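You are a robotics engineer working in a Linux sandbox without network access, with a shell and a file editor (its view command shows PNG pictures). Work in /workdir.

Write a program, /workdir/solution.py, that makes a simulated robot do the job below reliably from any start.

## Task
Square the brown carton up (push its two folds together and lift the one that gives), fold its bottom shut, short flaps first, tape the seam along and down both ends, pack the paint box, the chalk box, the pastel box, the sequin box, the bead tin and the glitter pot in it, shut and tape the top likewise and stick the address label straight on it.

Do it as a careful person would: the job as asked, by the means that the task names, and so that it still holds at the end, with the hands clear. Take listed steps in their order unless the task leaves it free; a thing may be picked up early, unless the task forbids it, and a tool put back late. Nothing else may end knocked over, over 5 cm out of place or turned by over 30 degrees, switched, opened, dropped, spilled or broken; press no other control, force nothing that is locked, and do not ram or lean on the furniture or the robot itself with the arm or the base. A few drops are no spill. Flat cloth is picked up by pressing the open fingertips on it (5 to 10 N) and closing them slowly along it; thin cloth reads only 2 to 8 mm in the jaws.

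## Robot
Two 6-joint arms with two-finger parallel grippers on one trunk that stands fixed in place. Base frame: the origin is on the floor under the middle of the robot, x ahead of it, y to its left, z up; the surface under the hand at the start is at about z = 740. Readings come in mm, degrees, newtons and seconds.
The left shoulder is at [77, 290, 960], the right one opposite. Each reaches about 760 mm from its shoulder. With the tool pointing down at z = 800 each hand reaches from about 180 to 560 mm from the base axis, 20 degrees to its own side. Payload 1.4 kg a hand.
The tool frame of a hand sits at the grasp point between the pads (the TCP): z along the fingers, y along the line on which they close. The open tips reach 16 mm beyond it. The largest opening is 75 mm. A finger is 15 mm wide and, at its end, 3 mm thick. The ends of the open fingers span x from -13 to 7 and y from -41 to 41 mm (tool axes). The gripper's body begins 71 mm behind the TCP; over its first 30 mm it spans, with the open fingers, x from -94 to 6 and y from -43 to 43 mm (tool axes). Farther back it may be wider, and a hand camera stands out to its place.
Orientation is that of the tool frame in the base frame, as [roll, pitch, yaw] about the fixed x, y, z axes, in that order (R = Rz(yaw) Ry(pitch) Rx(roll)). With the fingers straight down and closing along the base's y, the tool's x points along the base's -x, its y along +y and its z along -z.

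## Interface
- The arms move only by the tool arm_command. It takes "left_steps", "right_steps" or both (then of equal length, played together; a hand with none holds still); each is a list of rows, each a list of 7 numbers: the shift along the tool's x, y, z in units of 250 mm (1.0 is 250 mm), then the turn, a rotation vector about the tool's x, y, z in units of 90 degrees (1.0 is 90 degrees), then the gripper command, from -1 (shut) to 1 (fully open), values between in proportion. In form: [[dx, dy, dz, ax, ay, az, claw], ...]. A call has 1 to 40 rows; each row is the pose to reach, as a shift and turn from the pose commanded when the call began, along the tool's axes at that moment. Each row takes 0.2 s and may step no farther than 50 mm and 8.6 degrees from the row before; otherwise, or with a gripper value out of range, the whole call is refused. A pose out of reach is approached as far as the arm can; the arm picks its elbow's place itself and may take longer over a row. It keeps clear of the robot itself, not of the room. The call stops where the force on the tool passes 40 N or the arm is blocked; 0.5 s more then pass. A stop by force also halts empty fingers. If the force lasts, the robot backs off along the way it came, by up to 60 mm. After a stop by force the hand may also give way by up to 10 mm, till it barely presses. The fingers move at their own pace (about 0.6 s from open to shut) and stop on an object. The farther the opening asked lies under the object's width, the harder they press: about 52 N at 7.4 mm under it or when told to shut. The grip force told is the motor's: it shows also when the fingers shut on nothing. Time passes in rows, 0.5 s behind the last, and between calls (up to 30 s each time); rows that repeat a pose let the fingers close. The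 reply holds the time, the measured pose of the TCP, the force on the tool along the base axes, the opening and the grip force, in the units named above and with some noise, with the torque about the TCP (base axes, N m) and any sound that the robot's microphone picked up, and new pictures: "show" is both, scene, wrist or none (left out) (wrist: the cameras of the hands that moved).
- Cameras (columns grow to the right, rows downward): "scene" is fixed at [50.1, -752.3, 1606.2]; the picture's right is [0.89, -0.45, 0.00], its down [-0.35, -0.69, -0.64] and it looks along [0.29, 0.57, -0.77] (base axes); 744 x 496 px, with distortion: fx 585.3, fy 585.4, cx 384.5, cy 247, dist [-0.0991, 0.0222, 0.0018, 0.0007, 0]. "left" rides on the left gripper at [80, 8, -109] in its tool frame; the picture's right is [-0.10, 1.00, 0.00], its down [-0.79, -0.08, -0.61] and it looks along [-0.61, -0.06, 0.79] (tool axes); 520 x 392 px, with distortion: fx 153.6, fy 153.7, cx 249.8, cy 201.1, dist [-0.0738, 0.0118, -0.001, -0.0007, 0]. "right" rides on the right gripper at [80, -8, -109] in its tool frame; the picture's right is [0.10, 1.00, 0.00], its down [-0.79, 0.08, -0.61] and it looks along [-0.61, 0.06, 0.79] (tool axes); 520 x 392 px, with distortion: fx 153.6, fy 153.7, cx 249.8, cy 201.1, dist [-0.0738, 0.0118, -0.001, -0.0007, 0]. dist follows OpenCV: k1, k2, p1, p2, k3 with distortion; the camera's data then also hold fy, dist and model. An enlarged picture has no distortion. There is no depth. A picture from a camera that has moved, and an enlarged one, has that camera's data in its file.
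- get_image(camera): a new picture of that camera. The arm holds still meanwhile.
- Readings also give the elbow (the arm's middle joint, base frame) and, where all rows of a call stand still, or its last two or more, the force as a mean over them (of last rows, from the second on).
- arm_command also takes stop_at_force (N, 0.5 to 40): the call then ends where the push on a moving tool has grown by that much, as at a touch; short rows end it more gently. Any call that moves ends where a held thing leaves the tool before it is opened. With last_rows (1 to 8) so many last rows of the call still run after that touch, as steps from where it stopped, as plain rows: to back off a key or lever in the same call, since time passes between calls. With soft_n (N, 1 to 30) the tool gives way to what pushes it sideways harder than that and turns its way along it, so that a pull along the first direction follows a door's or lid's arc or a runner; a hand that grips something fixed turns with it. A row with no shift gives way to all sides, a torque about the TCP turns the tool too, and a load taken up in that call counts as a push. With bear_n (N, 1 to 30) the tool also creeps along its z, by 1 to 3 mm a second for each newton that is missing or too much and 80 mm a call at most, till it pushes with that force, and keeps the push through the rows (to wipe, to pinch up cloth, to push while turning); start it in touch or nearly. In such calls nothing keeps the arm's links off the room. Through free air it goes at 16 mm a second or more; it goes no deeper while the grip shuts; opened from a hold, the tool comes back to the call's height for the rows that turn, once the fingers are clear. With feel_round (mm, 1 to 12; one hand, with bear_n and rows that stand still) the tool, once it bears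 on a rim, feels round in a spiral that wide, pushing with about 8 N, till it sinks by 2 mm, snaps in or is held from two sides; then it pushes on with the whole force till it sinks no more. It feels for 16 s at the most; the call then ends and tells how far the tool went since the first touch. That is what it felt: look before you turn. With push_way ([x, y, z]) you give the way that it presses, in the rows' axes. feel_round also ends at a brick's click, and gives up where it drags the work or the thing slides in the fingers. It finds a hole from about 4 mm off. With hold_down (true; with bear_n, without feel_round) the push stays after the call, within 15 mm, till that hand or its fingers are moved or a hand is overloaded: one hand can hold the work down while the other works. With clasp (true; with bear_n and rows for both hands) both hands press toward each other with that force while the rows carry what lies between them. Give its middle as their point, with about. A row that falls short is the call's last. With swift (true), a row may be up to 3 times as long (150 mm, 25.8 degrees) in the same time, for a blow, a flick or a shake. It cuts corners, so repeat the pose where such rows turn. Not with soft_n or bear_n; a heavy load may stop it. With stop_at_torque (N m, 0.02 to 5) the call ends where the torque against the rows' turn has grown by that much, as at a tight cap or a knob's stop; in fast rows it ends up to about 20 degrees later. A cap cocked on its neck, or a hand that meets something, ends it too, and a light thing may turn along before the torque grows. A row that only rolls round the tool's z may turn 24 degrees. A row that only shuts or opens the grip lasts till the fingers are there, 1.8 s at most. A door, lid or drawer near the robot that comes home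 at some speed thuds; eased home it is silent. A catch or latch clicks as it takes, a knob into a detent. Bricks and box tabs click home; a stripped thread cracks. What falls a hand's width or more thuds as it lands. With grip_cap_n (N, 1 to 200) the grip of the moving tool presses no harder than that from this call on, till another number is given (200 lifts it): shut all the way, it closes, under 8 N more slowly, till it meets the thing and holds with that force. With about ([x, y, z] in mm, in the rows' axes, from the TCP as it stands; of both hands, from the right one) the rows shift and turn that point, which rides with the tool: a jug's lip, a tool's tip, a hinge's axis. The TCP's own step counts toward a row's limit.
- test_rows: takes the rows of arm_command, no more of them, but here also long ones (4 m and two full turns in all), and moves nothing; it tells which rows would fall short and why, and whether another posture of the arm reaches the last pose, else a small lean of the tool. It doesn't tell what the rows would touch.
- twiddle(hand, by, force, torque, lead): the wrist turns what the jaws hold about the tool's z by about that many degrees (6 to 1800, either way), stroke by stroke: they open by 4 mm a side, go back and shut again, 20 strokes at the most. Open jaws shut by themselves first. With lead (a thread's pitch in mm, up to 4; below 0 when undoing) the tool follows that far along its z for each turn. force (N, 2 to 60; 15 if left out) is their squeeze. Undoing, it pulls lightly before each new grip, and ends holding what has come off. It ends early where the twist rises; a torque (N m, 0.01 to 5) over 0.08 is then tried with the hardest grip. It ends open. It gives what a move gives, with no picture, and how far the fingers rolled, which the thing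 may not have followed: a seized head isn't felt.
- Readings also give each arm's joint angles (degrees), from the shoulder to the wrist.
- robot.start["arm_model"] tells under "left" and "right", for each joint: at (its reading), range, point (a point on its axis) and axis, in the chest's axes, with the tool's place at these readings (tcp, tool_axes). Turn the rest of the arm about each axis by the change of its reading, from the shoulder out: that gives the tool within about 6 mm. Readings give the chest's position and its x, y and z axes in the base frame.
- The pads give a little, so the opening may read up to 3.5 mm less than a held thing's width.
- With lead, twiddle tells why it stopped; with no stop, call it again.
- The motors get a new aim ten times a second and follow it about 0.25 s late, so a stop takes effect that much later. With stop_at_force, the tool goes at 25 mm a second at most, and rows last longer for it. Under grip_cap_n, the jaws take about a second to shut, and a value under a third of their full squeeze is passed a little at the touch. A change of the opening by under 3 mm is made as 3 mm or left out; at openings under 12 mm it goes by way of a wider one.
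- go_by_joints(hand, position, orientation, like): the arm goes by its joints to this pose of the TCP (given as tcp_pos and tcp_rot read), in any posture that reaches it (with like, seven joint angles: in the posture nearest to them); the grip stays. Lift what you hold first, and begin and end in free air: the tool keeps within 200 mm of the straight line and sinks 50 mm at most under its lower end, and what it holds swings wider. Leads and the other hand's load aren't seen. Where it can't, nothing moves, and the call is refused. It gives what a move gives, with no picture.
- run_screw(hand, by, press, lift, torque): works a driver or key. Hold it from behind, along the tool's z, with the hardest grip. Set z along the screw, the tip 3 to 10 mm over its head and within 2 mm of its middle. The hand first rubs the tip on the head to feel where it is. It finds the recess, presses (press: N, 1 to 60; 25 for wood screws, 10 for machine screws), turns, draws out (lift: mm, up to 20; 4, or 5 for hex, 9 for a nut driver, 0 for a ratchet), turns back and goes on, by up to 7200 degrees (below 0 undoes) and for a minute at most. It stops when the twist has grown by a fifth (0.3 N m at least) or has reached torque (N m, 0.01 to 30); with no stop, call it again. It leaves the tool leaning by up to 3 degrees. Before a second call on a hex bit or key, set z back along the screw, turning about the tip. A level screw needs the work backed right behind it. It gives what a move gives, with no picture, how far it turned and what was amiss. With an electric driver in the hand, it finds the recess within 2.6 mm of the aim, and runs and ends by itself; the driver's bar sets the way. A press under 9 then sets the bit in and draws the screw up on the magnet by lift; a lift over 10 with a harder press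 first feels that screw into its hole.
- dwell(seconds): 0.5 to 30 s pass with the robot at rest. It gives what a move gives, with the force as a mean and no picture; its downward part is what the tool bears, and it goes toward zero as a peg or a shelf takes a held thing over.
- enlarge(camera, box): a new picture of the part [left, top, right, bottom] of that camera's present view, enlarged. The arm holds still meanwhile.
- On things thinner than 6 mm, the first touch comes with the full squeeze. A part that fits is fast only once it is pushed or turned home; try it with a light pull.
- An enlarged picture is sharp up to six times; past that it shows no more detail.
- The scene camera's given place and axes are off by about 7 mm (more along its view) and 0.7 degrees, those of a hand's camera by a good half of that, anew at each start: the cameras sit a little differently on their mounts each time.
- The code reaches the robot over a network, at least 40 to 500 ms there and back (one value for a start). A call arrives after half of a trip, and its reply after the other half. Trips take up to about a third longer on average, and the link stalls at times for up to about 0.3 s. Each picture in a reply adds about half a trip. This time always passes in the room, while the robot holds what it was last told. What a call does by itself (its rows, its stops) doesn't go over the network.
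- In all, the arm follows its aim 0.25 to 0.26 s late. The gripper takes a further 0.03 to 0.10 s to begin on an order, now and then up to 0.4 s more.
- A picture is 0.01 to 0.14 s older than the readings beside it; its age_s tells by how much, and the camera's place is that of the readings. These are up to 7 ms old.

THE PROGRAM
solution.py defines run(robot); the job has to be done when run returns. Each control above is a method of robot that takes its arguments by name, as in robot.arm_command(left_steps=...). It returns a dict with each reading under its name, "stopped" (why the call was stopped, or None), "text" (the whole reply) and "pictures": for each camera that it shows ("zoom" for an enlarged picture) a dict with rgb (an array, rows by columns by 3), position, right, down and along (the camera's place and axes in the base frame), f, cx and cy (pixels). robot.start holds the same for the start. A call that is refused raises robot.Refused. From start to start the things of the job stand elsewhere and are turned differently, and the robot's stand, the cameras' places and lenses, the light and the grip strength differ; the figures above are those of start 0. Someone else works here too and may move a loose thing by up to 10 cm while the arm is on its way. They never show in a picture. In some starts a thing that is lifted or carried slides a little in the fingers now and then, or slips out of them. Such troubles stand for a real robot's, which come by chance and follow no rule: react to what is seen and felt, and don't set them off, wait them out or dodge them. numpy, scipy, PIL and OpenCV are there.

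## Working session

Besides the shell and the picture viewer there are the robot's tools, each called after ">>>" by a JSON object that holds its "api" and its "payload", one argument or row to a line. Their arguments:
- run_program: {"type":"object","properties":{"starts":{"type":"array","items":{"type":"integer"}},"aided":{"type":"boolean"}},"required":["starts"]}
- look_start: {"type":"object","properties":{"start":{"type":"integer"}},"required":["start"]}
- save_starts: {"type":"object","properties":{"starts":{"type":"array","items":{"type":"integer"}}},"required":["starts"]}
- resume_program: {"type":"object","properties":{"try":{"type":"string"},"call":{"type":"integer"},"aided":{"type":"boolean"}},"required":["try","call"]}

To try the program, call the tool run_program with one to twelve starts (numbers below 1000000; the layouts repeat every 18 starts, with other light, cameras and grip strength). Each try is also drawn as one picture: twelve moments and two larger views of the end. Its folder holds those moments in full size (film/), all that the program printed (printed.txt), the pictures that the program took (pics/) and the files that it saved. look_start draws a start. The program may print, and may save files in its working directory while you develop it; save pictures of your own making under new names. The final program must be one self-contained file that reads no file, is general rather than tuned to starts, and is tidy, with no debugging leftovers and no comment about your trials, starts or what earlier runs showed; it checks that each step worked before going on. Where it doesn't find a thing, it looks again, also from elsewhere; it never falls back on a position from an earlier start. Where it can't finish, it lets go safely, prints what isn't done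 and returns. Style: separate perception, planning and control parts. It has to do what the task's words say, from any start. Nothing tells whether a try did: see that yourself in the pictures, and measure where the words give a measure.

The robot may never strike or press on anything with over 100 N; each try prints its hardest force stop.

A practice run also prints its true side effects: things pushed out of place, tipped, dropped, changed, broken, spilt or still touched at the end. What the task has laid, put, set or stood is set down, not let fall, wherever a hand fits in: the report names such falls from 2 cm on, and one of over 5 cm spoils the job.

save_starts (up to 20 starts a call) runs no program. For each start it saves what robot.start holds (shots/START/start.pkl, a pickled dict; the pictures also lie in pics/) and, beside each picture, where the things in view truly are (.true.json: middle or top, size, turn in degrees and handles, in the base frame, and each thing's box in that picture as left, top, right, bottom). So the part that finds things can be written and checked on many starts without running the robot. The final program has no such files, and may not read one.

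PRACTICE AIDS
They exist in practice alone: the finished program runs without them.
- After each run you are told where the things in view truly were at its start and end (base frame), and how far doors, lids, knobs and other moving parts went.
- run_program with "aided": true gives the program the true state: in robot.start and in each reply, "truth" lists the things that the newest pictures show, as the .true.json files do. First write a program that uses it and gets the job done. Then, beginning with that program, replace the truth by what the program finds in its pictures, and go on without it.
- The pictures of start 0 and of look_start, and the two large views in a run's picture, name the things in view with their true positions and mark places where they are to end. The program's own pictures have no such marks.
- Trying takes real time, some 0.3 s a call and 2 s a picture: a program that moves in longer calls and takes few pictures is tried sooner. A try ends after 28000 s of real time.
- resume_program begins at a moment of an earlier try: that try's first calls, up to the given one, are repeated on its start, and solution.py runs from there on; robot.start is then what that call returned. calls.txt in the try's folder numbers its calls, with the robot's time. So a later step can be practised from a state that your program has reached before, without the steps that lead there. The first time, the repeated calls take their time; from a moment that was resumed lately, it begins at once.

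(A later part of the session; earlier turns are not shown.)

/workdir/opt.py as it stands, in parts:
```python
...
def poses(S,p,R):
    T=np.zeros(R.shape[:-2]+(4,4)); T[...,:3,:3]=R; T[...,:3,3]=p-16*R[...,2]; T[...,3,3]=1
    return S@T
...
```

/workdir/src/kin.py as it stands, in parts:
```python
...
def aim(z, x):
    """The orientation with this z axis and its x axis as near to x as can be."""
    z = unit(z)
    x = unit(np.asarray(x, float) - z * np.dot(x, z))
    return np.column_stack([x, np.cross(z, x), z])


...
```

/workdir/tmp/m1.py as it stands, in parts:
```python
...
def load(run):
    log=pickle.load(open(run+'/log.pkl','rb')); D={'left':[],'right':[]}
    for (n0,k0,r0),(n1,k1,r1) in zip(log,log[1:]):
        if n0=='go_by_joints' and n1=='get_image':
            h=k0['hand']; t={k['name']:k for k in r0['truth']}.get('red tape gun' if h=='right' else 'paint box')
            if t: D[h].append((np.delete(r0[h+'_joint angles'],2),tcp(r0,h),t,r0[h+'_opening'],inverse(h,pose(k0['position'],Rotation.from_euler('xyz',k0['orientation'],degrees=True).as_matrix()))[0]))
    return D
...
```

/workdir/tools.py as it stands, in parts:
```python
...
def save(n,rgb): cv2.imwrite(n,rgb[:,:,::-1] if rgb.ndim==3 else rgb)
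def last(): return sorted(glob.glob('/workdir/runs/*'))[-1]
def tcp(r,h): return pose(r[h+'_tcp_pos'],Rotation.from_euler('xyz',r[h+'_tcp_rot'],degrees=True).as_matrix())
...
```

>>> {"api": "resume_program", "payload": {
  "try": "045_start4",
  "call": 372,
  "aided": true
}}

```text
start 4: the program ran to its end; ended at 500 s after 29 calls; force stops 0; side effects: none; picture: runs/046_start4/film.png
truly, at the start (base frame, mm): brown carton middle [441.0, -61.0, 742.0], turned -110.0 degrees; paint box middle [465.0, 187.0, 754.0], turned 158.0 degrees; brown carton inside top [400.0, -45.0, 828.0], turned -110.0 degrees; chalk box middle [345.0, 187.0, 751.0], turned -102.0 degrees; pastel box middle [447.0, 299.0, 750.0], turned -51.0 degrees; sequin box middle [589.0, 113.0, 752.0], turned 129.0 degrees; bead tin middle [569.0, 216.0, 752.0], turned -116.0 degrees; glitter pot middle [677.0, 190.0, 756.0], turned 167.0 degrees; address label middle [681.0, -525.0, 815.0], turned -95.0 degrees; wooden gift tray middle [350.0, 480.0, 755.0], turned -90.0 degrees; round tape measure middle [394.0, 658.0, 752.0], turned 90.0 degrees; brown carton back bottom flap middle [294.0, -187.0, 752.0], turned to 0.0 degrees (shut 90.0, open 0.0); ribbon roll middle [220.0, 658.0, 753.0], turned 90.0 degrees; needle case middle [451.0, 658.0, 763.0], turned 90.0 degrees; brown carton right bottom flap middle [285.0, -221.0, 745.0], turned to -0.0 degrees (shut 90.0, open 0.0); brown carton back wall middle [382.0, -220.0, 752.0], turned to 178.0 degrees (shut 90.0, open 0.0)
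truly, at the end (base frame, mm): brown carton middle [300.0, -191.0, 876.0], turned -92.0 degrees; paint box middle [477.0, 213.0, 754.0], turned 146.0 degrees; brown carton inside top [387.0, -195.0, 921.0], turned -92.0 degrees; pastel box middle [448.0, 300.0, 750.0], turned -50.0 degrees; sequin box middle [589.0, 113.0, 752.0], turned 129.0 degrees; bead tin middle [569.0, 216.0, 752.0], turned -116.0 degrees; glitter pot middle [677.0, 190.0, 756.0], turned 167.0 degrees; address label middle [386.0, -174.0, 931.0], turned -50.0 degrees; brown carton left bottom flap middle [389.0, -119.0, 921.0], turned to 93.4 degrees (shut 90.0, open 0.0); brown carton back bottom flap middle [430.0, -203.0, 927.0], turned to 90.3 degrees (shut 90.0, open 0.0); brown carton front bottom flap middle [344.0, -193.0, 927.0], turned to 90.1 degrees (shut 90.0, open 0.0); brown carton left wall middle [392.0, -76.0, 876.0], turned to 87.9 degrees (shut 90.0, open 0.0); brown carton right bottom flap middle [385.0, -277.0, 921.0], turned to 93.2 degrees (shut 90.0, open 0.0); brown carton back wall middle [474.0, -205.0, 876.0], turned to 92.1 degrees (shut 90.0, open 0.0); brown carton right wall middle [382.0, -320.0, 876.0], turned to 87.9 degrees (shut 90.0, open 0.0); brown carton left top flap middle [392.0, -77.0, 787.0], turned to 0.9 degrees (shut 90.0, open 0.0)
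truly, parts that move: brown carton back bottom flap turns from 90 (shut) to 0 (open) degrees: 0 at the start, 0 to 90.3 on the way, 90.3 at the end; brown carton right bottom flap turns from 90 (shut) to 0 (open) degrees: -0 at the start, -0 to 93.2 on the way, 93.2 at the end; brown carton back wall turns from 90 (shut) to 0 (open) degrees: 178 at the start, 92.1 to 178 on the way, 92.1 at the end; brown carton left wall turns from 90 (shut) to 0 (open) degrees: 87.9 at the start, 87.9 to 87.9 on the way, 87.9 at the end; brown carton left bottom flap turns from 90 (shut) to 0 (open) degrees: 93.5 at the start, 93.4 to 93.5 on the way, 93.4 at the end; brown carton left top flap turns from 90 (shut) to 0 (open) degrees: 1 at the start, 0.9 to 1 on the way, 0.9 at the end; brown carton front bottom flap turns from 90 (shut) to 0 (open) degrees: 90.2 at the start, 90 to 90.2 on the way, 90.1 at the end; brown carton front top flap turns from 90 (shut) to 0 (open) degrees: -0.3 at the start, -0.3 to -0.2 on the way, -0.2 at the end
```

```bash
cd /workdir && ./show 3 0.85
```

```text
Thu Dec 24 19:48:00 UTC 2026
   TRUTH {'centre': [391.0, -166.0, 960.0], 'size': [76.0, 114.0, 0.0], 'yaw': -50.0, 'tilt': 22, 'foot_top_z': [942.0, 977.0]} []
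move 378 r [ 348. -200.  959.] err [-2.  1. -1.] 0d F [-0.6  0.1  0.6] o 0.3 
   TRUTH {'centre': [387.0, -165.0, 945.0], 'size': [76.0, 114.0, 0.0], 'yaw': -50.0, 'tilt': 20, 'foot_top_z': [929.0, 962.0]} []
move 381 r [ 346. -205.  944.] err [ 0. -0. -0.] 1d F [ 1.1 -0.5 -2.1] o 0.3 
   TRUTH {'centre': [385.0, -170.0, 939.0], 'size': [76.0, 114.0, 0.0], 'yaw': -50.0, 'tilt': 4, 'foot_top_z': [929.0, 949.0]} []
move 384 l [ 402. -132.  943.] err [-4.  8.  2.] 2d F [-0.4  0.6 11.2] o 0.0 
   TRUTH {'centre': [385.0, -170.0, 939.0], 'size': [76.0, 114.0, 0.0], 'yaw': -50.0, 'tilt': 6, 'foot_top_z': [929.0, 949.0]} []
move 387 r [ 347. -205.  944.] err [ 1. -1. -0.] 0d F [ 0.9 -0.1 -0.8] o 12.2 
   TRUTH {'centre': [385.0, -171.0, 936.0], 'size': [76.0, 114.0, 0.0], 'yaw': -50.0, 'tilt': 7, 'foot_top_z': [928.0, 943.0]} []
move 390 r [ 314. -233.  945.] err [ 1. -0.  0.] 0d F [ 2.7 -0.7 -1.4] o 12.2 
   TRUTH {'centre': [384.0, -171.0, 931.0], 'size': [76.0, 114.0, 0.0], 'yaw': -50.0, 'tilt': 6, 'foot_top_z': [928.0, 934.0]} []
move 393 r [ 270. -268. 1007.] err [-1.  0. -3.] 0d F [ 0.6  3.7 -3.4] o 12.2 
move 394 l [ 407. -140.  966.] err [ 0. -0. -5.] 1d F [ 3.3 -1.8 -0.3] o 0.0 
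   TRUTH {'centre': [384.0, -171.0, 930.0], 'size': [76.0, 114.0, 0.0], 'yaw': -50.0, 'tilt': 1, 'foot_top_z': [929.0, 931.0]} []
move 398 l [ 448. -105. 1004.] err [-1. -0.  3.] 0d F [-6.8  5.4 -3. ] o 0.0 
   TRUTH {'centre': [386.0, -174.0, 931.0], 'size': [76.0, 114.0, 0.0], 'yaw': -50.0, 'tilt': 0, 'foot_top_z': [929.0, 933.0]} []
```

View /workdir/tmp/a.png

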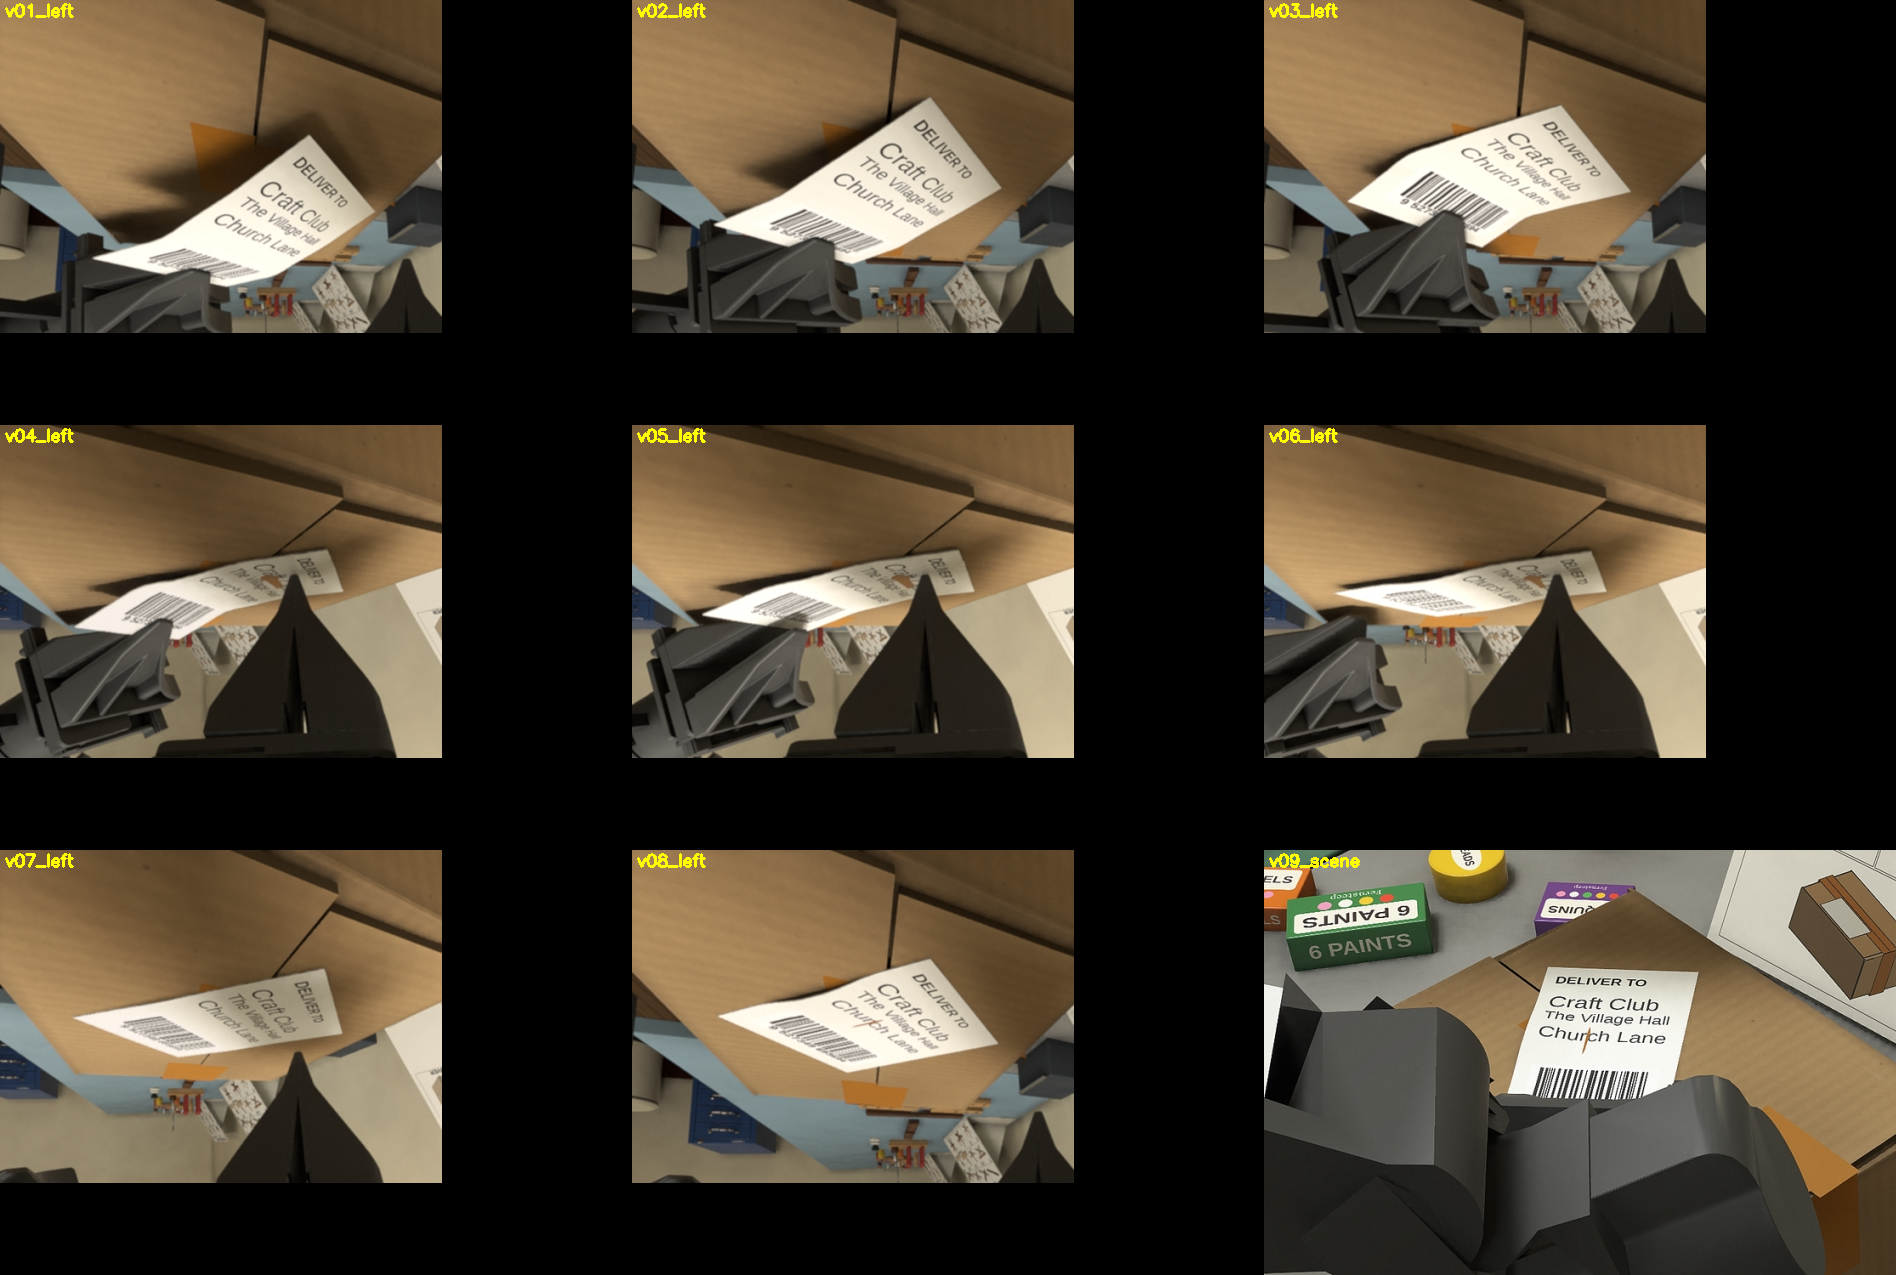

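```bash
cd /workdir; ./py - <<'E'
from tools import *
import collections
for s in range(18):
    for f in glob.glob('shots/%d/pics/*.true.json'%s):
        t=json.load(open(f)); t=t if isinstance(t,list) else t.get('things',t)
        for k in t:
            if k['name']!='brown carton' and 'carton' in k['name'] and not k['name'].startswith('brown carton '): print(s,{a:b for a,b in k.items() if a!='box'})
p=pickle.load(open('shots/0/start.pkl','rb')); print(p.keys())
log=pickle.load(open('runs/046_start4/log.pkl','rb'))
seen={}
for n,kw,r in log:
    for k in r.get('truth',[]): seen[k['name']]={a:b for a,b in k.items() if a not in('box','name')}
for n,k in seen.items(): print(n,k)
E
cat tmp/s3.py | head -60; cat build.sh embed.py dry.py py
```

```text
dict_keys(['stopped', 'text', 't', 'left_tcp_pos', 'left_tcp_rot', 'left_wrist_force', 'left_ft_torque', 'left_opening', 'left_grasp_force', 'left_joint angles', 'left_elbow', 'right_tcp_pos', 'right_tcp_rot', 'right_wrist_force', 'right_ft_torque', 'right_opening', 'right_grasp_force', 'right_joint angles', 'right_elbow', 'chest position', 'chest axes', 'pictures', 'arm_model'])
brown carton {'centre': [300.0, -191.0, 876.0], 'size': [240.0, 101.0, 4.0], 'yaw': -92.0, 'tilt': 90, 'foot_top_z': [826.0, 927.0]}
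paint box {'centre': [477.0, 213.0, 754.0], 'size': [90.0, 45.0, 28.0], 'yaw': 146.0, 'tilt': 0, 'foot_top_z': [740.0, 768.0]}
brown carton inside {'top': [387.0, -195.0, 921.0], 'size': [228.0, 158.0], 'yaw': -92.0}
chalk box {'centre': [345.0, 187.0, 751.0], 'size': [85.0, 52.0, 22.0], 'yaw': -102.0, 'tilt': 0, 'foot_top_z': [740.0, 762.0]}
pastel box {'centre': [448.0, 300.0, 750.0], 'size': [75.0, 48.0, 20.0], 'yaw': -50.0, 'tilt': 0, 'foot_top_z': [740.0, 760.0]}
sequin box {'centre': [589.0, 113.0, 752.0], 'size': [60.0, 45.0, 24.0], 'yaw': 129.0, 'tilt': 0, 'foot_top_z': [740.0, 764.0]}
bead tin {'centre': [569.0, 216.0, 752.0], 'size': [52.0, 52.0, 24.0], 'yaw': -116.0, 'tilt': 0, 'foot_top_z': [740.0, 764.0]}
glitter pot {'centre': [677.0, 190.0, 756.0], 'size': [42.0, 42.0, 32.0], 'yaw': 167.0, 'tilt': 0, 'foot_top_z': [740.0, 772.0]}
address label {'centre': [386.0, -174.0, 931.0], 'size': [76.0, 114.0, 0.0], 'yaw': -50.0, 'tilt': 0, 'foot_top_z': [929.0, 933.0]}
label feeder {'centre': [706.0, -527.0, 777.0], 'size': [120.0, 118.0, 75.0], 'yaw': -95.0, 'tilt': 0, 'foot_top_z': [740.0, 815.0]}
red tape gun {'centre': [451.0, -472.0, 769.0], 'size': [307.0, 125.0, 58.0], 'yaw': 23.0, 'tilt': 0, 'foot_top_z': [740.0, 798.0], 'handles': [[372.0, -525.0, 769.0]]}
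brown carton left wall {'centre': [392.0, -76.0, 876.0], 'moves': 'turns', 'axis': [0.0, 0.0, 1.0], 'pivot': [477.0, -85.0, 876.0], 'now': 87.9, 'shut_open': [90.0, 0.0]}
brown carton left bottom flap {'centre': [389.0, -119.0, 921.0], 'handles': [[414.0, -156.0, 919.0]], 'moves': 'turns', 'axis': [1.0, -0.08, 0.0], 'pivot': [392.0, -76.0, 923.0], 'now': 93.4, 'shut_open': [90.0, 0.0]}
brown carton front bottom flap {'centre': [344.0, -193.0, 927.0], 'handles': [[380.0, -156.0, 927.0]], 'moves': 'turns', 'axis': [0.04, 1.0, 0.0], 'pivot': [300.0, -191.0, 927.0], 'now': 90.1, 'shut_open': [90.0, 0.0]}
brown carton right wall {'centre': [382.0, -320.0, 876.0], 'moves': 'turns', 'axis': [0.0, 0.0, 1.0], 'pivot': [297.0, -311.0, 876.0], 'now': 87.9, 'shut_open': [90.0, 0.0]}
brown carton left top flap {'centre': [391.0, -75.0, 787.0], 'handles': [[391.0, -76.0, 752.0]], 'moves': 'turns', 'axis': [-1.0, 0.08, 0.0], 'pivot': [391.0, -74.0, 830.0], 'now': 0.9, 'shut_open': [90.0, 0.0]}
brown carton back bottom flap {'centre': [430.0, -203.0, 927.0], 'handles': [[394.0, -241.0, 927.0]], 'moves': 'turns', 'axis': [-0.04, -1.0, 0.0], 'pivot': [474.0, -205.0, 927.0], 'now': 90.3, 'shut_open': [90.0, 0.0]}
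brown carton right bottom flap {'centre': [385.0, -277.0, 921.0], 'handles': [[361.0, -240.0, 919.0]], 'moves': 'turns', 'axis': [-1.0, 0.08, 0.0], 'pivot': [382.0, -320.0, 923.0], 'now': 93.2, 'shut_open': [90.0, 0.0]}
brown carton back wall {'centre': [474.0, -205.0, 876.0], 'moves': 'turns', 'axis': [0.0, 0.0, 1.0], 'pivot': [467.0, -325.0, 876.0], 'now': 92.1, 'shut_open': [90.0, 0.0]}
brown carton front top flap {'centre': [299.0, -189.0, 783.0], 'handles': [[299.0, -189.0, 748.0]], 'moves': 'turns', 'axis': [-0.04, -1.0, 0.0], 'pivot': [299.0, -189.0, 826.0], 'now': -0.2, 'shut_open': [90.0, 0.0]}
from tools import *
data=[d for d in pickle.load(open('tmp/cal.pkl','rb')) if len(d[5])>20]
def sheetT(p): return pose((p[0],p[1],p[2]),rot(EZ,p[3])@rot(EY,p[4])@rot(EX,p[5]))@pose(R=np.array([[0,0,1],[-1,0,0],[0,-1,0.]]))
p0=np.array([669.25,-158.59,741,2.45,28.98,0])
AX=lambda h:[-SIDE[h]*EZ,EY,EY,EY,SIDE[h]*EZ,-SIDE[h]*EX]
def torque(h,q):
    F=link_frames(h,q); masses=[(1,(0,0,132),1.47),(2,(122,0,50),0.98),(3,(50,0,10),0.47),(4,(10,0,0),0.4),(5,(70,0,0),0.7)]
    t=np.zeros(6)
    for j in range(6):
        a=F[j][:3,:3]@AX(h)[j]
        for k,c,m in masses:
            if k>=j: t[j]+=a@np.cross(apply(F[k],c)-F[j][:3,3],(0,0,-9.81*m))/1000
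    return t
tq=[torque(d[0],d[1]) for d in data]
def run(opts):
    names=[('sheet',6,30),('aff',3,0.03)]+[(h+n,k,s) for h in SIDE for n,k,s in [('off',6,3),('camp',3,4),('camr',3,.5)]]
    if 'k' in opts: names+=[(h+'k',6,.5) for h in SIDE]
    if 'b' in opts: names+=[(h+'b',6,.5) for h in SIDE]
    if 't' in opts: names+=[(h+'tr',3,3) for h in SIDE]
    if 's' in opts: names+=[(h+'s',6,.02) for h in SIDE]
    if 'base' in opts: names+=[(h+'base',6,2) for h in SIDE]
    sig=np.concatenate([[s]*k for n,k,s in names])
    def unpack(x):
        o={};i=0
        for n,k,s in names: o[n]=x[i:i+k]; i+=k
        return o
    def cam(o,i):
        h,q,Tt,T0,K,m=data[i]
        dq=o[h+'off'].copy()
        if 'k' in opts: dq+=o[h+'k']*tq[i]
        if 'b' in opts: dq+=o[h+'b']*np.tanh(tq[i]/0.1)
        if 's' in opts: dq+=o[h+'s']*(q-[0,20,90,40,90,0])
        T=forward(h,q+dq)@inv(forward(h,q))@Tt
        if 'base' in opts:
            B=pose((60,300*SIDE[h],900)); T=B@pose(o[h+'base'][:3],from_rotvec(o[h+'base'][3:]))@inv(B)@T
        if 't' in opts: T=T@pose(R=from_rotvec(o[h+'tr']))
        return T,T@inv(Tt)@T0@pose(o[h+'camp'],from_rotvec(o[h+'camr']))
    def res(x,each=False):
        o=unpack(x); P=sheetT(p0+o['sheet']); out=[]
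        for i,(h,q,Tt,T0,K,m) in enumerate(data):
            a=o['aff']; m3=m[:,:3]@np.array([[1+a[0],0,0],[a[2],1+a[1],0],[0,0,1]])
            c=apply(inv(cam(o,i)[1])@P,m3); out.append((c[:,:2]/c[:,2:]*K[0,0]+K[:2,2]-m[:,3:]).ravel())
        if each: return out
        return np.r_[np.concatenate(out)/2,x/sig]
    s=least_squares(res,np.zeros(len(sig)),x_scale=sig); o=unpack(s.x)
    e=res(s.x,True); print(opts,'rms',np.sqrt(np.mean(np.concatenate(e)**2)), np.array([np.sqrt(np.mean(k**2)) for k in e]).round(1))
    for k,v in o.items(): print('   ',k,v)
    return o,cam
for opts in [[],['k'],['k','t'],['k','b','t'],['k','b','t','s','base']]: o,cam=run(opts)
for i,d in enumerate(data): print(d[0],cam(o,i)[0][:3,3]-d[2][:3,3],rotvec(d[2][:3,:3].T@cam(o,i)[0][:3,:3]),tq[i])
#!/bin/bash
cat "$@" > /workdir/solution.py
python3 -m py_compile /workdir/solution.py
import sys,pickle,zlib,base64,glob
t,c=sys.argv[1].split(':'); d=glob.glob(f'/workdir/runs/{int(t):03d}_*')[0]
S=pickle.load(open(d+'/states.pkl','rb')); n=int(open(d+'/calls.txt').read().strip().split('\n')[-1].split()[0]); off=n-max(S); c=int(c) if c else n
open('/workdir/solution.py','a').write('\nRESUME=(%d,%r)\n'%(c,base64.b64encode(zlib.compress(pickle.dumps(S[c-off]))).decode()))
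print('resume',d.split('/')[-1],c)
import sys, os, pickle, numpy as np, glob, json
os.makedirs('/workdir/tmp/dry',exist_ok=True); src=open('/workdir/solution.py').read(); os.chdir('/workdir/tmp/dry')
G={}; exec(compile(src,'solution.py','exec'),G); globals().update({k:G[k] for k in 'pose inverse Rotation from_rotvec'.split()})
class Fake:
    class Refused(Exception): pass
    def __init__(s,n=4):
        s.start=pickle.load(open(f'/workdir/shots/{n}/start.pkl','rb')); s.T={}; s.o={'left':75,'right':75}
        for h in s.o: s.T[h]=pose(s.start[h+'_tcp_pos'],Rotation.from_euler('xyz',s.start[h+'_tcp_rot'],degrees=True).as_matrix())
        s.truth=json.load(open(f'/workdir/shots/{n}/pics/000_scene.true.json'))['things']
    def r(s):
        d=dict(stopped=None,text='',t=0,truth=s.truth,pictures=dict(s.start['pictures'],zoom=s.start['pictures']['left']))
        for h,T in s.T.items():
            q=inverse(h,T)[0]
            d.update({h+'_tcp_pos':T[:3,3],h+'_tcp_rot':Rotation.from_matrix(T[:3,:3]).as_euler('xyz',degrees=True),h+'_joint angles':np.insert(q if q is not None else np.zeros(6),2,0),h+'_wrist_force':[0,0,0],h+'_opening':s.o[h],h+'_grasp_force':0,h+'_ft_torque':[0,0,0]})
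        return d
    def arm_command(s,**k):
        for h in s.T:
            if h+'_steps' in k:
                w=k[h+'_steps'][-1]; s.T[h]=s.T[h]@pose(np.array(w[:3])*250,from_rotvec(np.array(w[3:6])*90)); s.o[h]=37.5*(w[6]+1)
        return s.r()
    def go_by_joints(s,hand,position,orientation,**k):
        s.T[hand]=pose(position,Rotation.from_euler('xyz',orientation,degrees=True).as_matrix())
        m=inverse(hand,s.T[hand])[1]
        if m<1: print('jump margin',hand,position,m)
        return s.r()
    def __getattr__(s,n): return lambda **k:s.r()
G['run'](Fake(int(sys.argv[1]) if len(sys.argv)>1 else 4))
os.system('grep -A1 "!!" dev.txt | cut -c1-100')
#!/bin/bash
cd /workdir; PYTHONPATH=/workdir:$PYTHONPATH exec python3 "$@"
```

```bash
mkdir -p /workdir/m && cd /workdir && cat > m/a_geo.py <<'E'
"""Squares a flat carton up, tapes its bottom, packs it, tapes its top and labels it, with two arms.

Parts: geometry, the robot's body, the things of the job, perception, planning, control, and the job itself.
Lengths are in mm, angles in degrees, forces in N; poses are 4 x 4 matrices in the base frame.
"""
import itertools
from collections import namedtuple

import cv2
import numpy as np
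from scipy.optimize import least_squares
from scipy.spatial.transform import Rotation


class Trouble(Exception):
    """A step could not be done as planned."""


# ====================================================================================================== geometry
# Wherever it makes sense, these functions take stacks of angles, points and poses as well as single ones.
EX, EY, EZ = np.eye(3)


def vec(*parts):
    return np.stack(np.broadcast_arrays(*parts), -1).astype(float)


def norm(v):
    return np.linalg.norm(v, axis=-1)


def unit(v):
    return np.asarray(v, float) / np.maximum(norm(v), 1e-9)[..., None]


def sin(degrees):
    return np.sin(np.radians(degrees))


def cos(degrees):
    return np.cos(np.radians(degrees))


def wrap(degrees, period=360.0):
    return (degrees + period / 2) % period - period / 2


def heading(v):
    return np.degrees(np.arctan2(v[..., 1], v[..., 0]))


def rot(axis, degrees):
    K = np.cross(np.eye(3), unit(axis))
    return np.eye(3) + np.multiply.outer(sin(degrees), K) + np.multiply.outer(1 - cos(degrees), K @ K)


def rotvec(R):
    return Rotation.from_matrix(R).as_rotvec(degrees=True)


def from_rotvec(degrees):
    return Rotation.from_rotvec(degrees, degrees=True).as_matrix()


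def aim(z, x):
    """The orientation with this z axis and its x axis as near to x as can be."""
    z = unit(z)
    y = unit(np.cross(z, x))
    return np.stack(np.broadcast_arrays(np.cross(y, z), y, z), -1)


def pose(p=(0, 0, 0), R=np.eye(3)):
    T = np.zeros(np.broadcast_shapes(np.shape(p)[:-1], R.shape[:-2]) + (4, 4))
    T[..., :3, :3], T[..., :3, 3], T[..., 3, 3] = R, p, 1
    return T


def level_pose(x, y, z, yaw):
    return pose(vec(x, y, z), rot(EZ, yaw))


def place_of(T):
    return T[..., :3, 3]


def yaw_of(T):
    return heading(T[..., :3, 0])


def rotate(T, v):
    return np.einsum('...ij,...j->...i', T[..., :3, :3], np.asarray(v, float))


def apply(T, points):
    return rotate(T, points) + place_of(T)


def apply_each(T, points):
    """Every pose of a stack applied to a list of points."""
    return np.asarray(points, float) @ np.swapaxes(T[..., :3, :3], -1, -2) + T[..., None, :3, 3]


def inv(T):
    R = np.swapaxes(T[..., :3, :3], -1, -2)
    return pose(-rotate(R, place_of(T)), R)


def shifted(T, d):
    return pose(place_of(T) + np.asarray(d, float), T[..., :3, :3])


def raised(T, height):
    return shifted(T, np.multiply.outer(height, EZ))


def turned(T, axis, degrees):
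    """The pose turned about one of its own axes."""
    return T @ pose(R=rot(axis, degrees))


def between(A, B, share):
    turn = from_rotvec(np.multiply.outer(share, rotvec(A[:3, :3].T @ B[:3, :3])))
    return pose(place_of(A) + np.multiply.outer(share, place_of(B) - place_of(A)), A[:3, :3] @ turn)


def gap(A, B):
    """Distance and angle between poses."""
    trace = np.einsum('...ij,...ij', A[..., :3, :3], B[..., :3, :3])
    return norm(place_of(A) - place_of(B)), np.degrees(np.arccos(np.clip((trace - 1) / 2, -1, 1)))


class Box(namedtuple('Box', 'frame half')):
    """A block, given by the pose of its middle and its half sizes."""

    @classmethod
    def spanning(cls, frame, low, high):
        low, high = np.asarray(low, float), np.asarray(high, float)
        return cls(frame @ pose((low + high) / 2), (high - low) / 2)

    def distance(self, points):
        d = np.abs((points - place_of(self.frame)) @ self.frame[:3, :3]) - self.half
        return norm(np.maximum(d, 0)) + np.minimum(d.max(-1), 0)

    def corners(self):
        return apply_each(self.frame, self.half * list(itertools.product((-1, 1), repeat=3)))


E
cat > m/b_body.py <<'E'
# ============================================================================================== the robot's body
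HANDS = ('left', 'right')
SIDE = {'left': 1.0, 'right': -1.0}
OTHER = {'left': 'right', 'right': 'left'}
JOINT_RANGE = np.array([[-148, 173], [-88, 118], [2, 175], [-88, 88], [2, 178], [-118, 118]], float)
STIFFNESS = vec(80, 80, 80, 10, 10, 10)  # N m per radian
UPPER_ARM, FOREARM, WRIST, HAND = 264.0, vec(245, 0, 60), 74.0, vec(166.3, 0, -44)
TOOL_AXES = np.array([[0, 0, 1], [0, 1, 0], [-1, 0, 0]], float)
LINK_MASSES = [(1, (0, 0, 132), 1.47), (2, (122, 0, 50), 0.98), (3, (50, 0, 10), 0.47), (4, (10, 0, 0), 0.4),
               (5, (70, 0, 0), 0.7)]  # link, centre, kg
FINGERTIP = vec(0, 0, 16)
FULL_OPENING = 75.0
TRUNK_BOXES = [Box.spanning(pose(), (-90, -425, 845), (140, 425, 893)), Box.spanning(pose(), (-95, -32, 893), (-25, 32, 1600))]


def shoulder(hand):
    return vec(60, 300 * SIDE[hand], 960)


def joint_axes(hand):
    s = SIDE[hand]
    return [-s * EZ, EY, EY, EY, s * EZ, -s * EX]


def link_frames(hand, q):
    """The frames of the six links and of the tool."""
    angles = np.moveaxis(q - vec(0, 0, 90, 0, 90, 0), -1, 0)
    origins = [shoulder(hand), 20 * EX, UPPER_ARM * EZ, FOREARM, WRIST * EX, np.zeros(3)]
    steps = [pose(origin, rot(axis, angle)) for origin, axis, angle in zip(origins, joint_axes(hand), angles)]
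    return list(itertools.accumulate(steps + [pose(HAND, TOOL_AXES)], np.matmul))


def forward(hand, q):
    return link_frames(hand, q)[-1]


def joint_room(q):
    """Degrees left to the joints' ends and to the stretched elbow."""
    room = np.minimum(q - JOINT_RANGE[:, 0], JOINT_RANGE[:, 1] - q).min(-1)
    return np.minimum(room, (q[..., 2] - heading(FOREARM[::2])) / 2)


def inverse(hand, T):
    """Joint angles for a tool pose, and the room that they leave (below zero: out of reach)."""
    s, fore = SIDE[hand], norm(FOREARM)
    R = T[..., :3, :3] @ TOOL_AXES.T
    wrist = place_of(T) - R @ HAND - shoulder(hand)
    azimuth = heading(wrist)
    R = rot(EZ, -azimuth) @ R
    pitch = np.arctan2(-R[..., 2, 0], R[..., 0, 0])
    x, z = norm(wrist[..., :2]) - 20 - WRIST * np.cos(pitch), wrist[..., 2] + WRIST * np.sin(pitch)
    stretch = (x * x + z * z - UPPER_ARM ** 2 - fore ** 2) / (2 * UPPER_ARM * fore)
    bend = np.arccos(np.clip(stretch, -1, 1))
    upper = np.degrees(np.arctan2(x, z) - np.arctan2(fore * np.sin(bend), UPPER_ARM + fore * np.cos(bend)))
    elbow = np.degrees(bend) + heading(FOREARM[::2])
    q = vec(-s * azimuth, upper, elbow, wrap(np.degrees(pitch) - upper - elbow + 90),
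            90 + s * np.degrees(np.arcsin(np.clip(R[..., 1, 0], -1, 1))), -s * heading(R[..., 1, 1:] * (1, -1)))
    return q, np.minimum(joint_room(q), 60 * (1 - stretch))


def jacobian(hand, q, point=None, link=6):
    """Row j: how a point on a link (the TCP, if left out) moves and turns, in m and radians, for a radian of joint j."""
    frames = link_frames(hand, q)
    point = apply(frames[link], np.zeros(3) if point is None else point)
    axes = np.stack([rotate(frame, axis) * (j <= link) for j, (frame, axis) in enumerate(zip(frames, joint_axes(hand)))], -2)
    levers = np.stack([point - place_of(frame) for frame in frames[:6]], -2) / 1000
    return np.concatenate([np.cross(axes, levers), axes], -1)


def gravity_torques(hand, q):
    return sum(-9.81 * mass * jacobian(hand, q, centre, link)[..., 2] for link, centre, mass in LINK_MASSES)


def point_stiffness(hand, q, point):
    """N per mm with which the soft joints hold a point of the tool in place."""
    J = jacobian(hand, q, point)[:, :3]
    return np.linalg.inv(J.T @ (J / STIFFNESS[:, None]) + 1e-3 * np.eye(3)) / 1000


def tool_axes(angles):
    """Tool orientation from the fingers' heading, downward pitch and roll (0: camera underneath)."""
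    angles = np.asarray(angles, float)
    return rot(EZ, angles[..., 0]) @ rot(EY, angles[..., 1]) @ rot(EX, angles[..., 2]) @ TOOL_AXES


def tip_at(points, angles):
    """Tool poses with the fingertips at these points."""
    return pose(points, tool_axes(angles)) @ pose(-FINGERTIP)


def camera_mount(hand):
    s = SIDE[hand]
    return pose((80, 8 * s, -109), aim(vec(-0.61, -0.06 * s, 0.79), vec(-0.1 * s, 1, 0)))


def hand_balls(opening):
    """The gripper as balls (x, y, z, radius) in the tool frame: fingertips first, the camera last."""
    finger = [(0.5, 1.5, 11, 5), (-5, 3, -2, 10), (-7, 6, -20, 14), (-28, 6, -23, 13), (-12, 8, -45, 19), (-45, 8, -42, 16),
              (-72, 8, -54, 13), (-45, 8, -62, 18), (-87, 8, -64, 11)]
    balls = [(x, s * (opening / 2 + y), z, r) for x, y, z, r in finger for s in (1, -1)]
    balls += [(x, y, -86, 17) for x in (-79, -44, -9) for y in (-28, 0, 28)]
    balls += [(-44, 0, z, 32) for z in (-112, -140, -168)] + [(18, 0, -122, 11), (48, 0, -122, 11), (85, 0, -122, 23)]
    return np.array(balls, float)


TIP_BALLS, CAMERA_BALLS, FOREARM_BALLS, UPPER_ARM_BALLS = 4, 3, 5, 4


def arm_balls(hand, q, carried):
    """Centres and radii of the balls that ride with the tool, then of the forearm's and the upper arm's."""
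    frames = link_frames(hand, q)
    root, elbow, wrist = (place_of(frames[k])[..., None, :] for k in (1, 2, 3))
    fore = wrist + (elbow - wrist) * np.linspace(0, 1, FOREARM_BALLS)[:, None]
    upper = elbow + (root - elbow) * np.linspace(0.25, 1, UPPER_ARM_BALLS)[:, None]
    centres = np.concatenate([apply_each(frames[-1], carried[:, :3]), fore, upper], -2)
    return centres, np.r_[carried[:, 3], [45.0] * (FOREARM_BALLS + UPPER_ARM_BALLS)]


class Calibration:
    """How the true poses of tools and cameras differ from what the motors read."""
    SPREAD = np.r_[[4, 4, 4, 1, 1, 1], np.tile([1.2] * 6 + [2.5] * 3 + [0.3] * 3, 2)]

    def __init__(self, values=np.zeros(len(SPREAD))):
        self.values = values
        pivot = pose((0, 0, 960))
        self.trunk = pivot @ pose(values[:3], from_rotvec(values[3:6])) @ inv(pivot)
        own = dict(zip(HANDS, values[6:].reshape(2, 12)))
        self.offsets = {hand: v[:6] for hand, v in own.items()}
        self.mounts = {hand: pose(v[6:9], from_rotvec(v[9:])) for hand, v in own.items()}

    @staticmethod
    def sag(hand, q):
        """Bending and play of the joints under the arm's own weight."""
        torques = gravity_torques(hand, q)
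        return vec(0, 0.02, 0.04, 0.05, 0, 0) * torques + vec(0, 0.1, 0.1, 0.15, 0.36, 0) * np.tanh(torques / 0.1)

    def tool(self, hand, q, sag=None):
        """The true tool pose at these joint readings."""
        return self.trunk @ forward(hand, q + self.offsets[hand] + (self.sag(hand, q) if sag is None else sag))

    def readings(self, hand, T):
        """The joint readings at which the tool truly has this pose, and the room that they leave."""
        q, room = inverse(hand, inv(self.trunk) @ T)
        return q - self.offsets[hand] - self.sag(hand, q), room


E
cat > tmp/t1.py <<'E'
import numpy as np
O={}; exec(open('src/kin.py').read()+open('src/ctl0.py').read().split('TRUNK =')[0],O)
exec(open('m/a_geo.py').read()+open('m/b_body.py').read())
rng=np.random.default_rng(0); q=vec(20,20,90,30,80,10)+rng.normal(size=(5,6))*15
for h in HANDS:
    print(abs(forward(h,q)[2]-O['forward'](h,q[2])).max(),abs(inverse(h,forward(h,q))[0]-q).max(),abs(gravity_torques(h,q)[1]-O['gravity_torques'](h,q[1])).max(),abs(jacobian(h,q)[1]-O['jacobian'](h,q[1])).max())
E
./py tmp/t1.py
```

```text
0.0 5.684341886080802e-14 1.7763568394002505e-15 5.551115123125783e-17
0.0 5.684341886080802e-14 1.7763568394002505e-15 5.551115123125783e-17
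```

```bash
cd /workdir && cat > t.py <<'E'
# dev helpers on top of the real modules
import glob, json, pickle, sys, os, time
for _f in sorted(glob.glob('/workdir/m/[a-f]_*.py')): exec(compile(open(_f).read(),_f,'exec'))
np.set_printoptions(precision=1,suppress=True,linewidth=170)
def save(n,rgb): cv2.imwrite(n,rgb[:,:,::-1] if rgb.ndim==3 else rgb)
def sheet_(ims,cols=4,scale=1.0,out='/workdir/tmp/a.png'):
    ims=[cv2.resize(i if i.ndim==3 else np.dstack([i]*3),None,fx=scale,fy=scale,interpolation=cv2.INTER_AREA) for i in ims]
    H=max(i.shape[0] for i in ims); W=max(i.shape[1] for i in ims); rows=-(-len(ims)//cols); o=np.zeros((rows*H,cols*W,3),np.uint8)
    for k,i in enumerate(ims): o[k//cols*H:k//cols*H+i.shape[0],k%cols*W:k%cols*W+i.shape[1]]=i
    save(out,o)
def text(im,s,y=14):
    im=np.ascontiguousarray(im); cv2.putText(im,str(s),(3,y),0,0.5,(0,0,0),3); cv2.putText(im,str(s),(3,y),0,0.5,(255,255,0),1); return im
def rundir(n=None): return sorted(glob.glob('/workdir/runs/*'))[-1] if n is None else glob.glob('/workdir/runs/%03d_*'%n)[0]
E
./py - <<'E'
from t import *
ims=[]
for s in range(18):
    st=pickle.load(open('shots/%d/start.pkl'%s,'rb')); ims.append(text(st['pictures']['left' if s%2 else 'right']['rgb'].copy(),s))
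    if s<18: print(s,st['left_tcp_pos'],st['right_tcp_pos'],st['left_tcp_rot'][1:],end=' | ' if s%2==0 else '\n')
sheet_(ims,5,0.7)
E
```

```text
0 [313.8, 119.9, 988.9] [311.2, -118.5, 955.4] [0.7, 179.9] | 1 [314.0, 115.7, 993.6] [351.1, -180.5, 955.3] [0.5, 179.9]
2 [214.6, 502.9, 1006.2] [273.2, -25.1, 955.0] [0.1, -179.9] | 3 [313.3, 241.1, 993.0] [271.7, -20.4, 955.8] [0.2, -179.9]
4 [315.5, 537.4, 956.5] [312.4, -117.8, 996.0] [0.0, -179.9] | 5 [274.5, 290.2, 988.3] [269.7, 6.0, 954.8] [1.5, -179.9]
6 [286.1, 382.0, 955.4] [273.0, -0.2, 955.4] [0.2, 179.6] | 7 [300.9, 550.8, 956.0] [312.3, -118.5, 955.5] [-0.1, -179.9]
8 [358.1, 245.1, 955.2] [270.9, -42.4, 955.4] [0.1, 180.0] | 9 [336.8, 205.6, 985.0] [261.3, -77.6, 991.0] [-0.1, 180.0]
10 [262.8, 585.2, 956.9] [268.3, -54.8, 980.1] [-0.2, -179.8] | 11 [288.8, 275.1, 1031.6] [272.5, -21.0, 955.8] [1.4, -179.9]
12 [303.3, 256.9, 1014.0] [270.8, -30.7, 955.3] [0.7, -179.9] | 13 [233.2, 490.4, 1007.5] [314.2, -111.3, 955.7] [-0.4, -179.8]
14 [257.9, 466.6, 1015.1] [305.9, -132.4, 987.4] [0.1, -179.6] | 15 [329.3, 219.4, 997.8] [266.4, -70.5, 1004.8] [0.2, 179.9]
16 [314.5, 237.3, 955.2] [263.7, -65.2, 956.2] [-0.3, -179.9] | 17 [213.3, 615.0, 956.2] [272.6, 29.5, 955.1] [-0.3, -179.9]
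```

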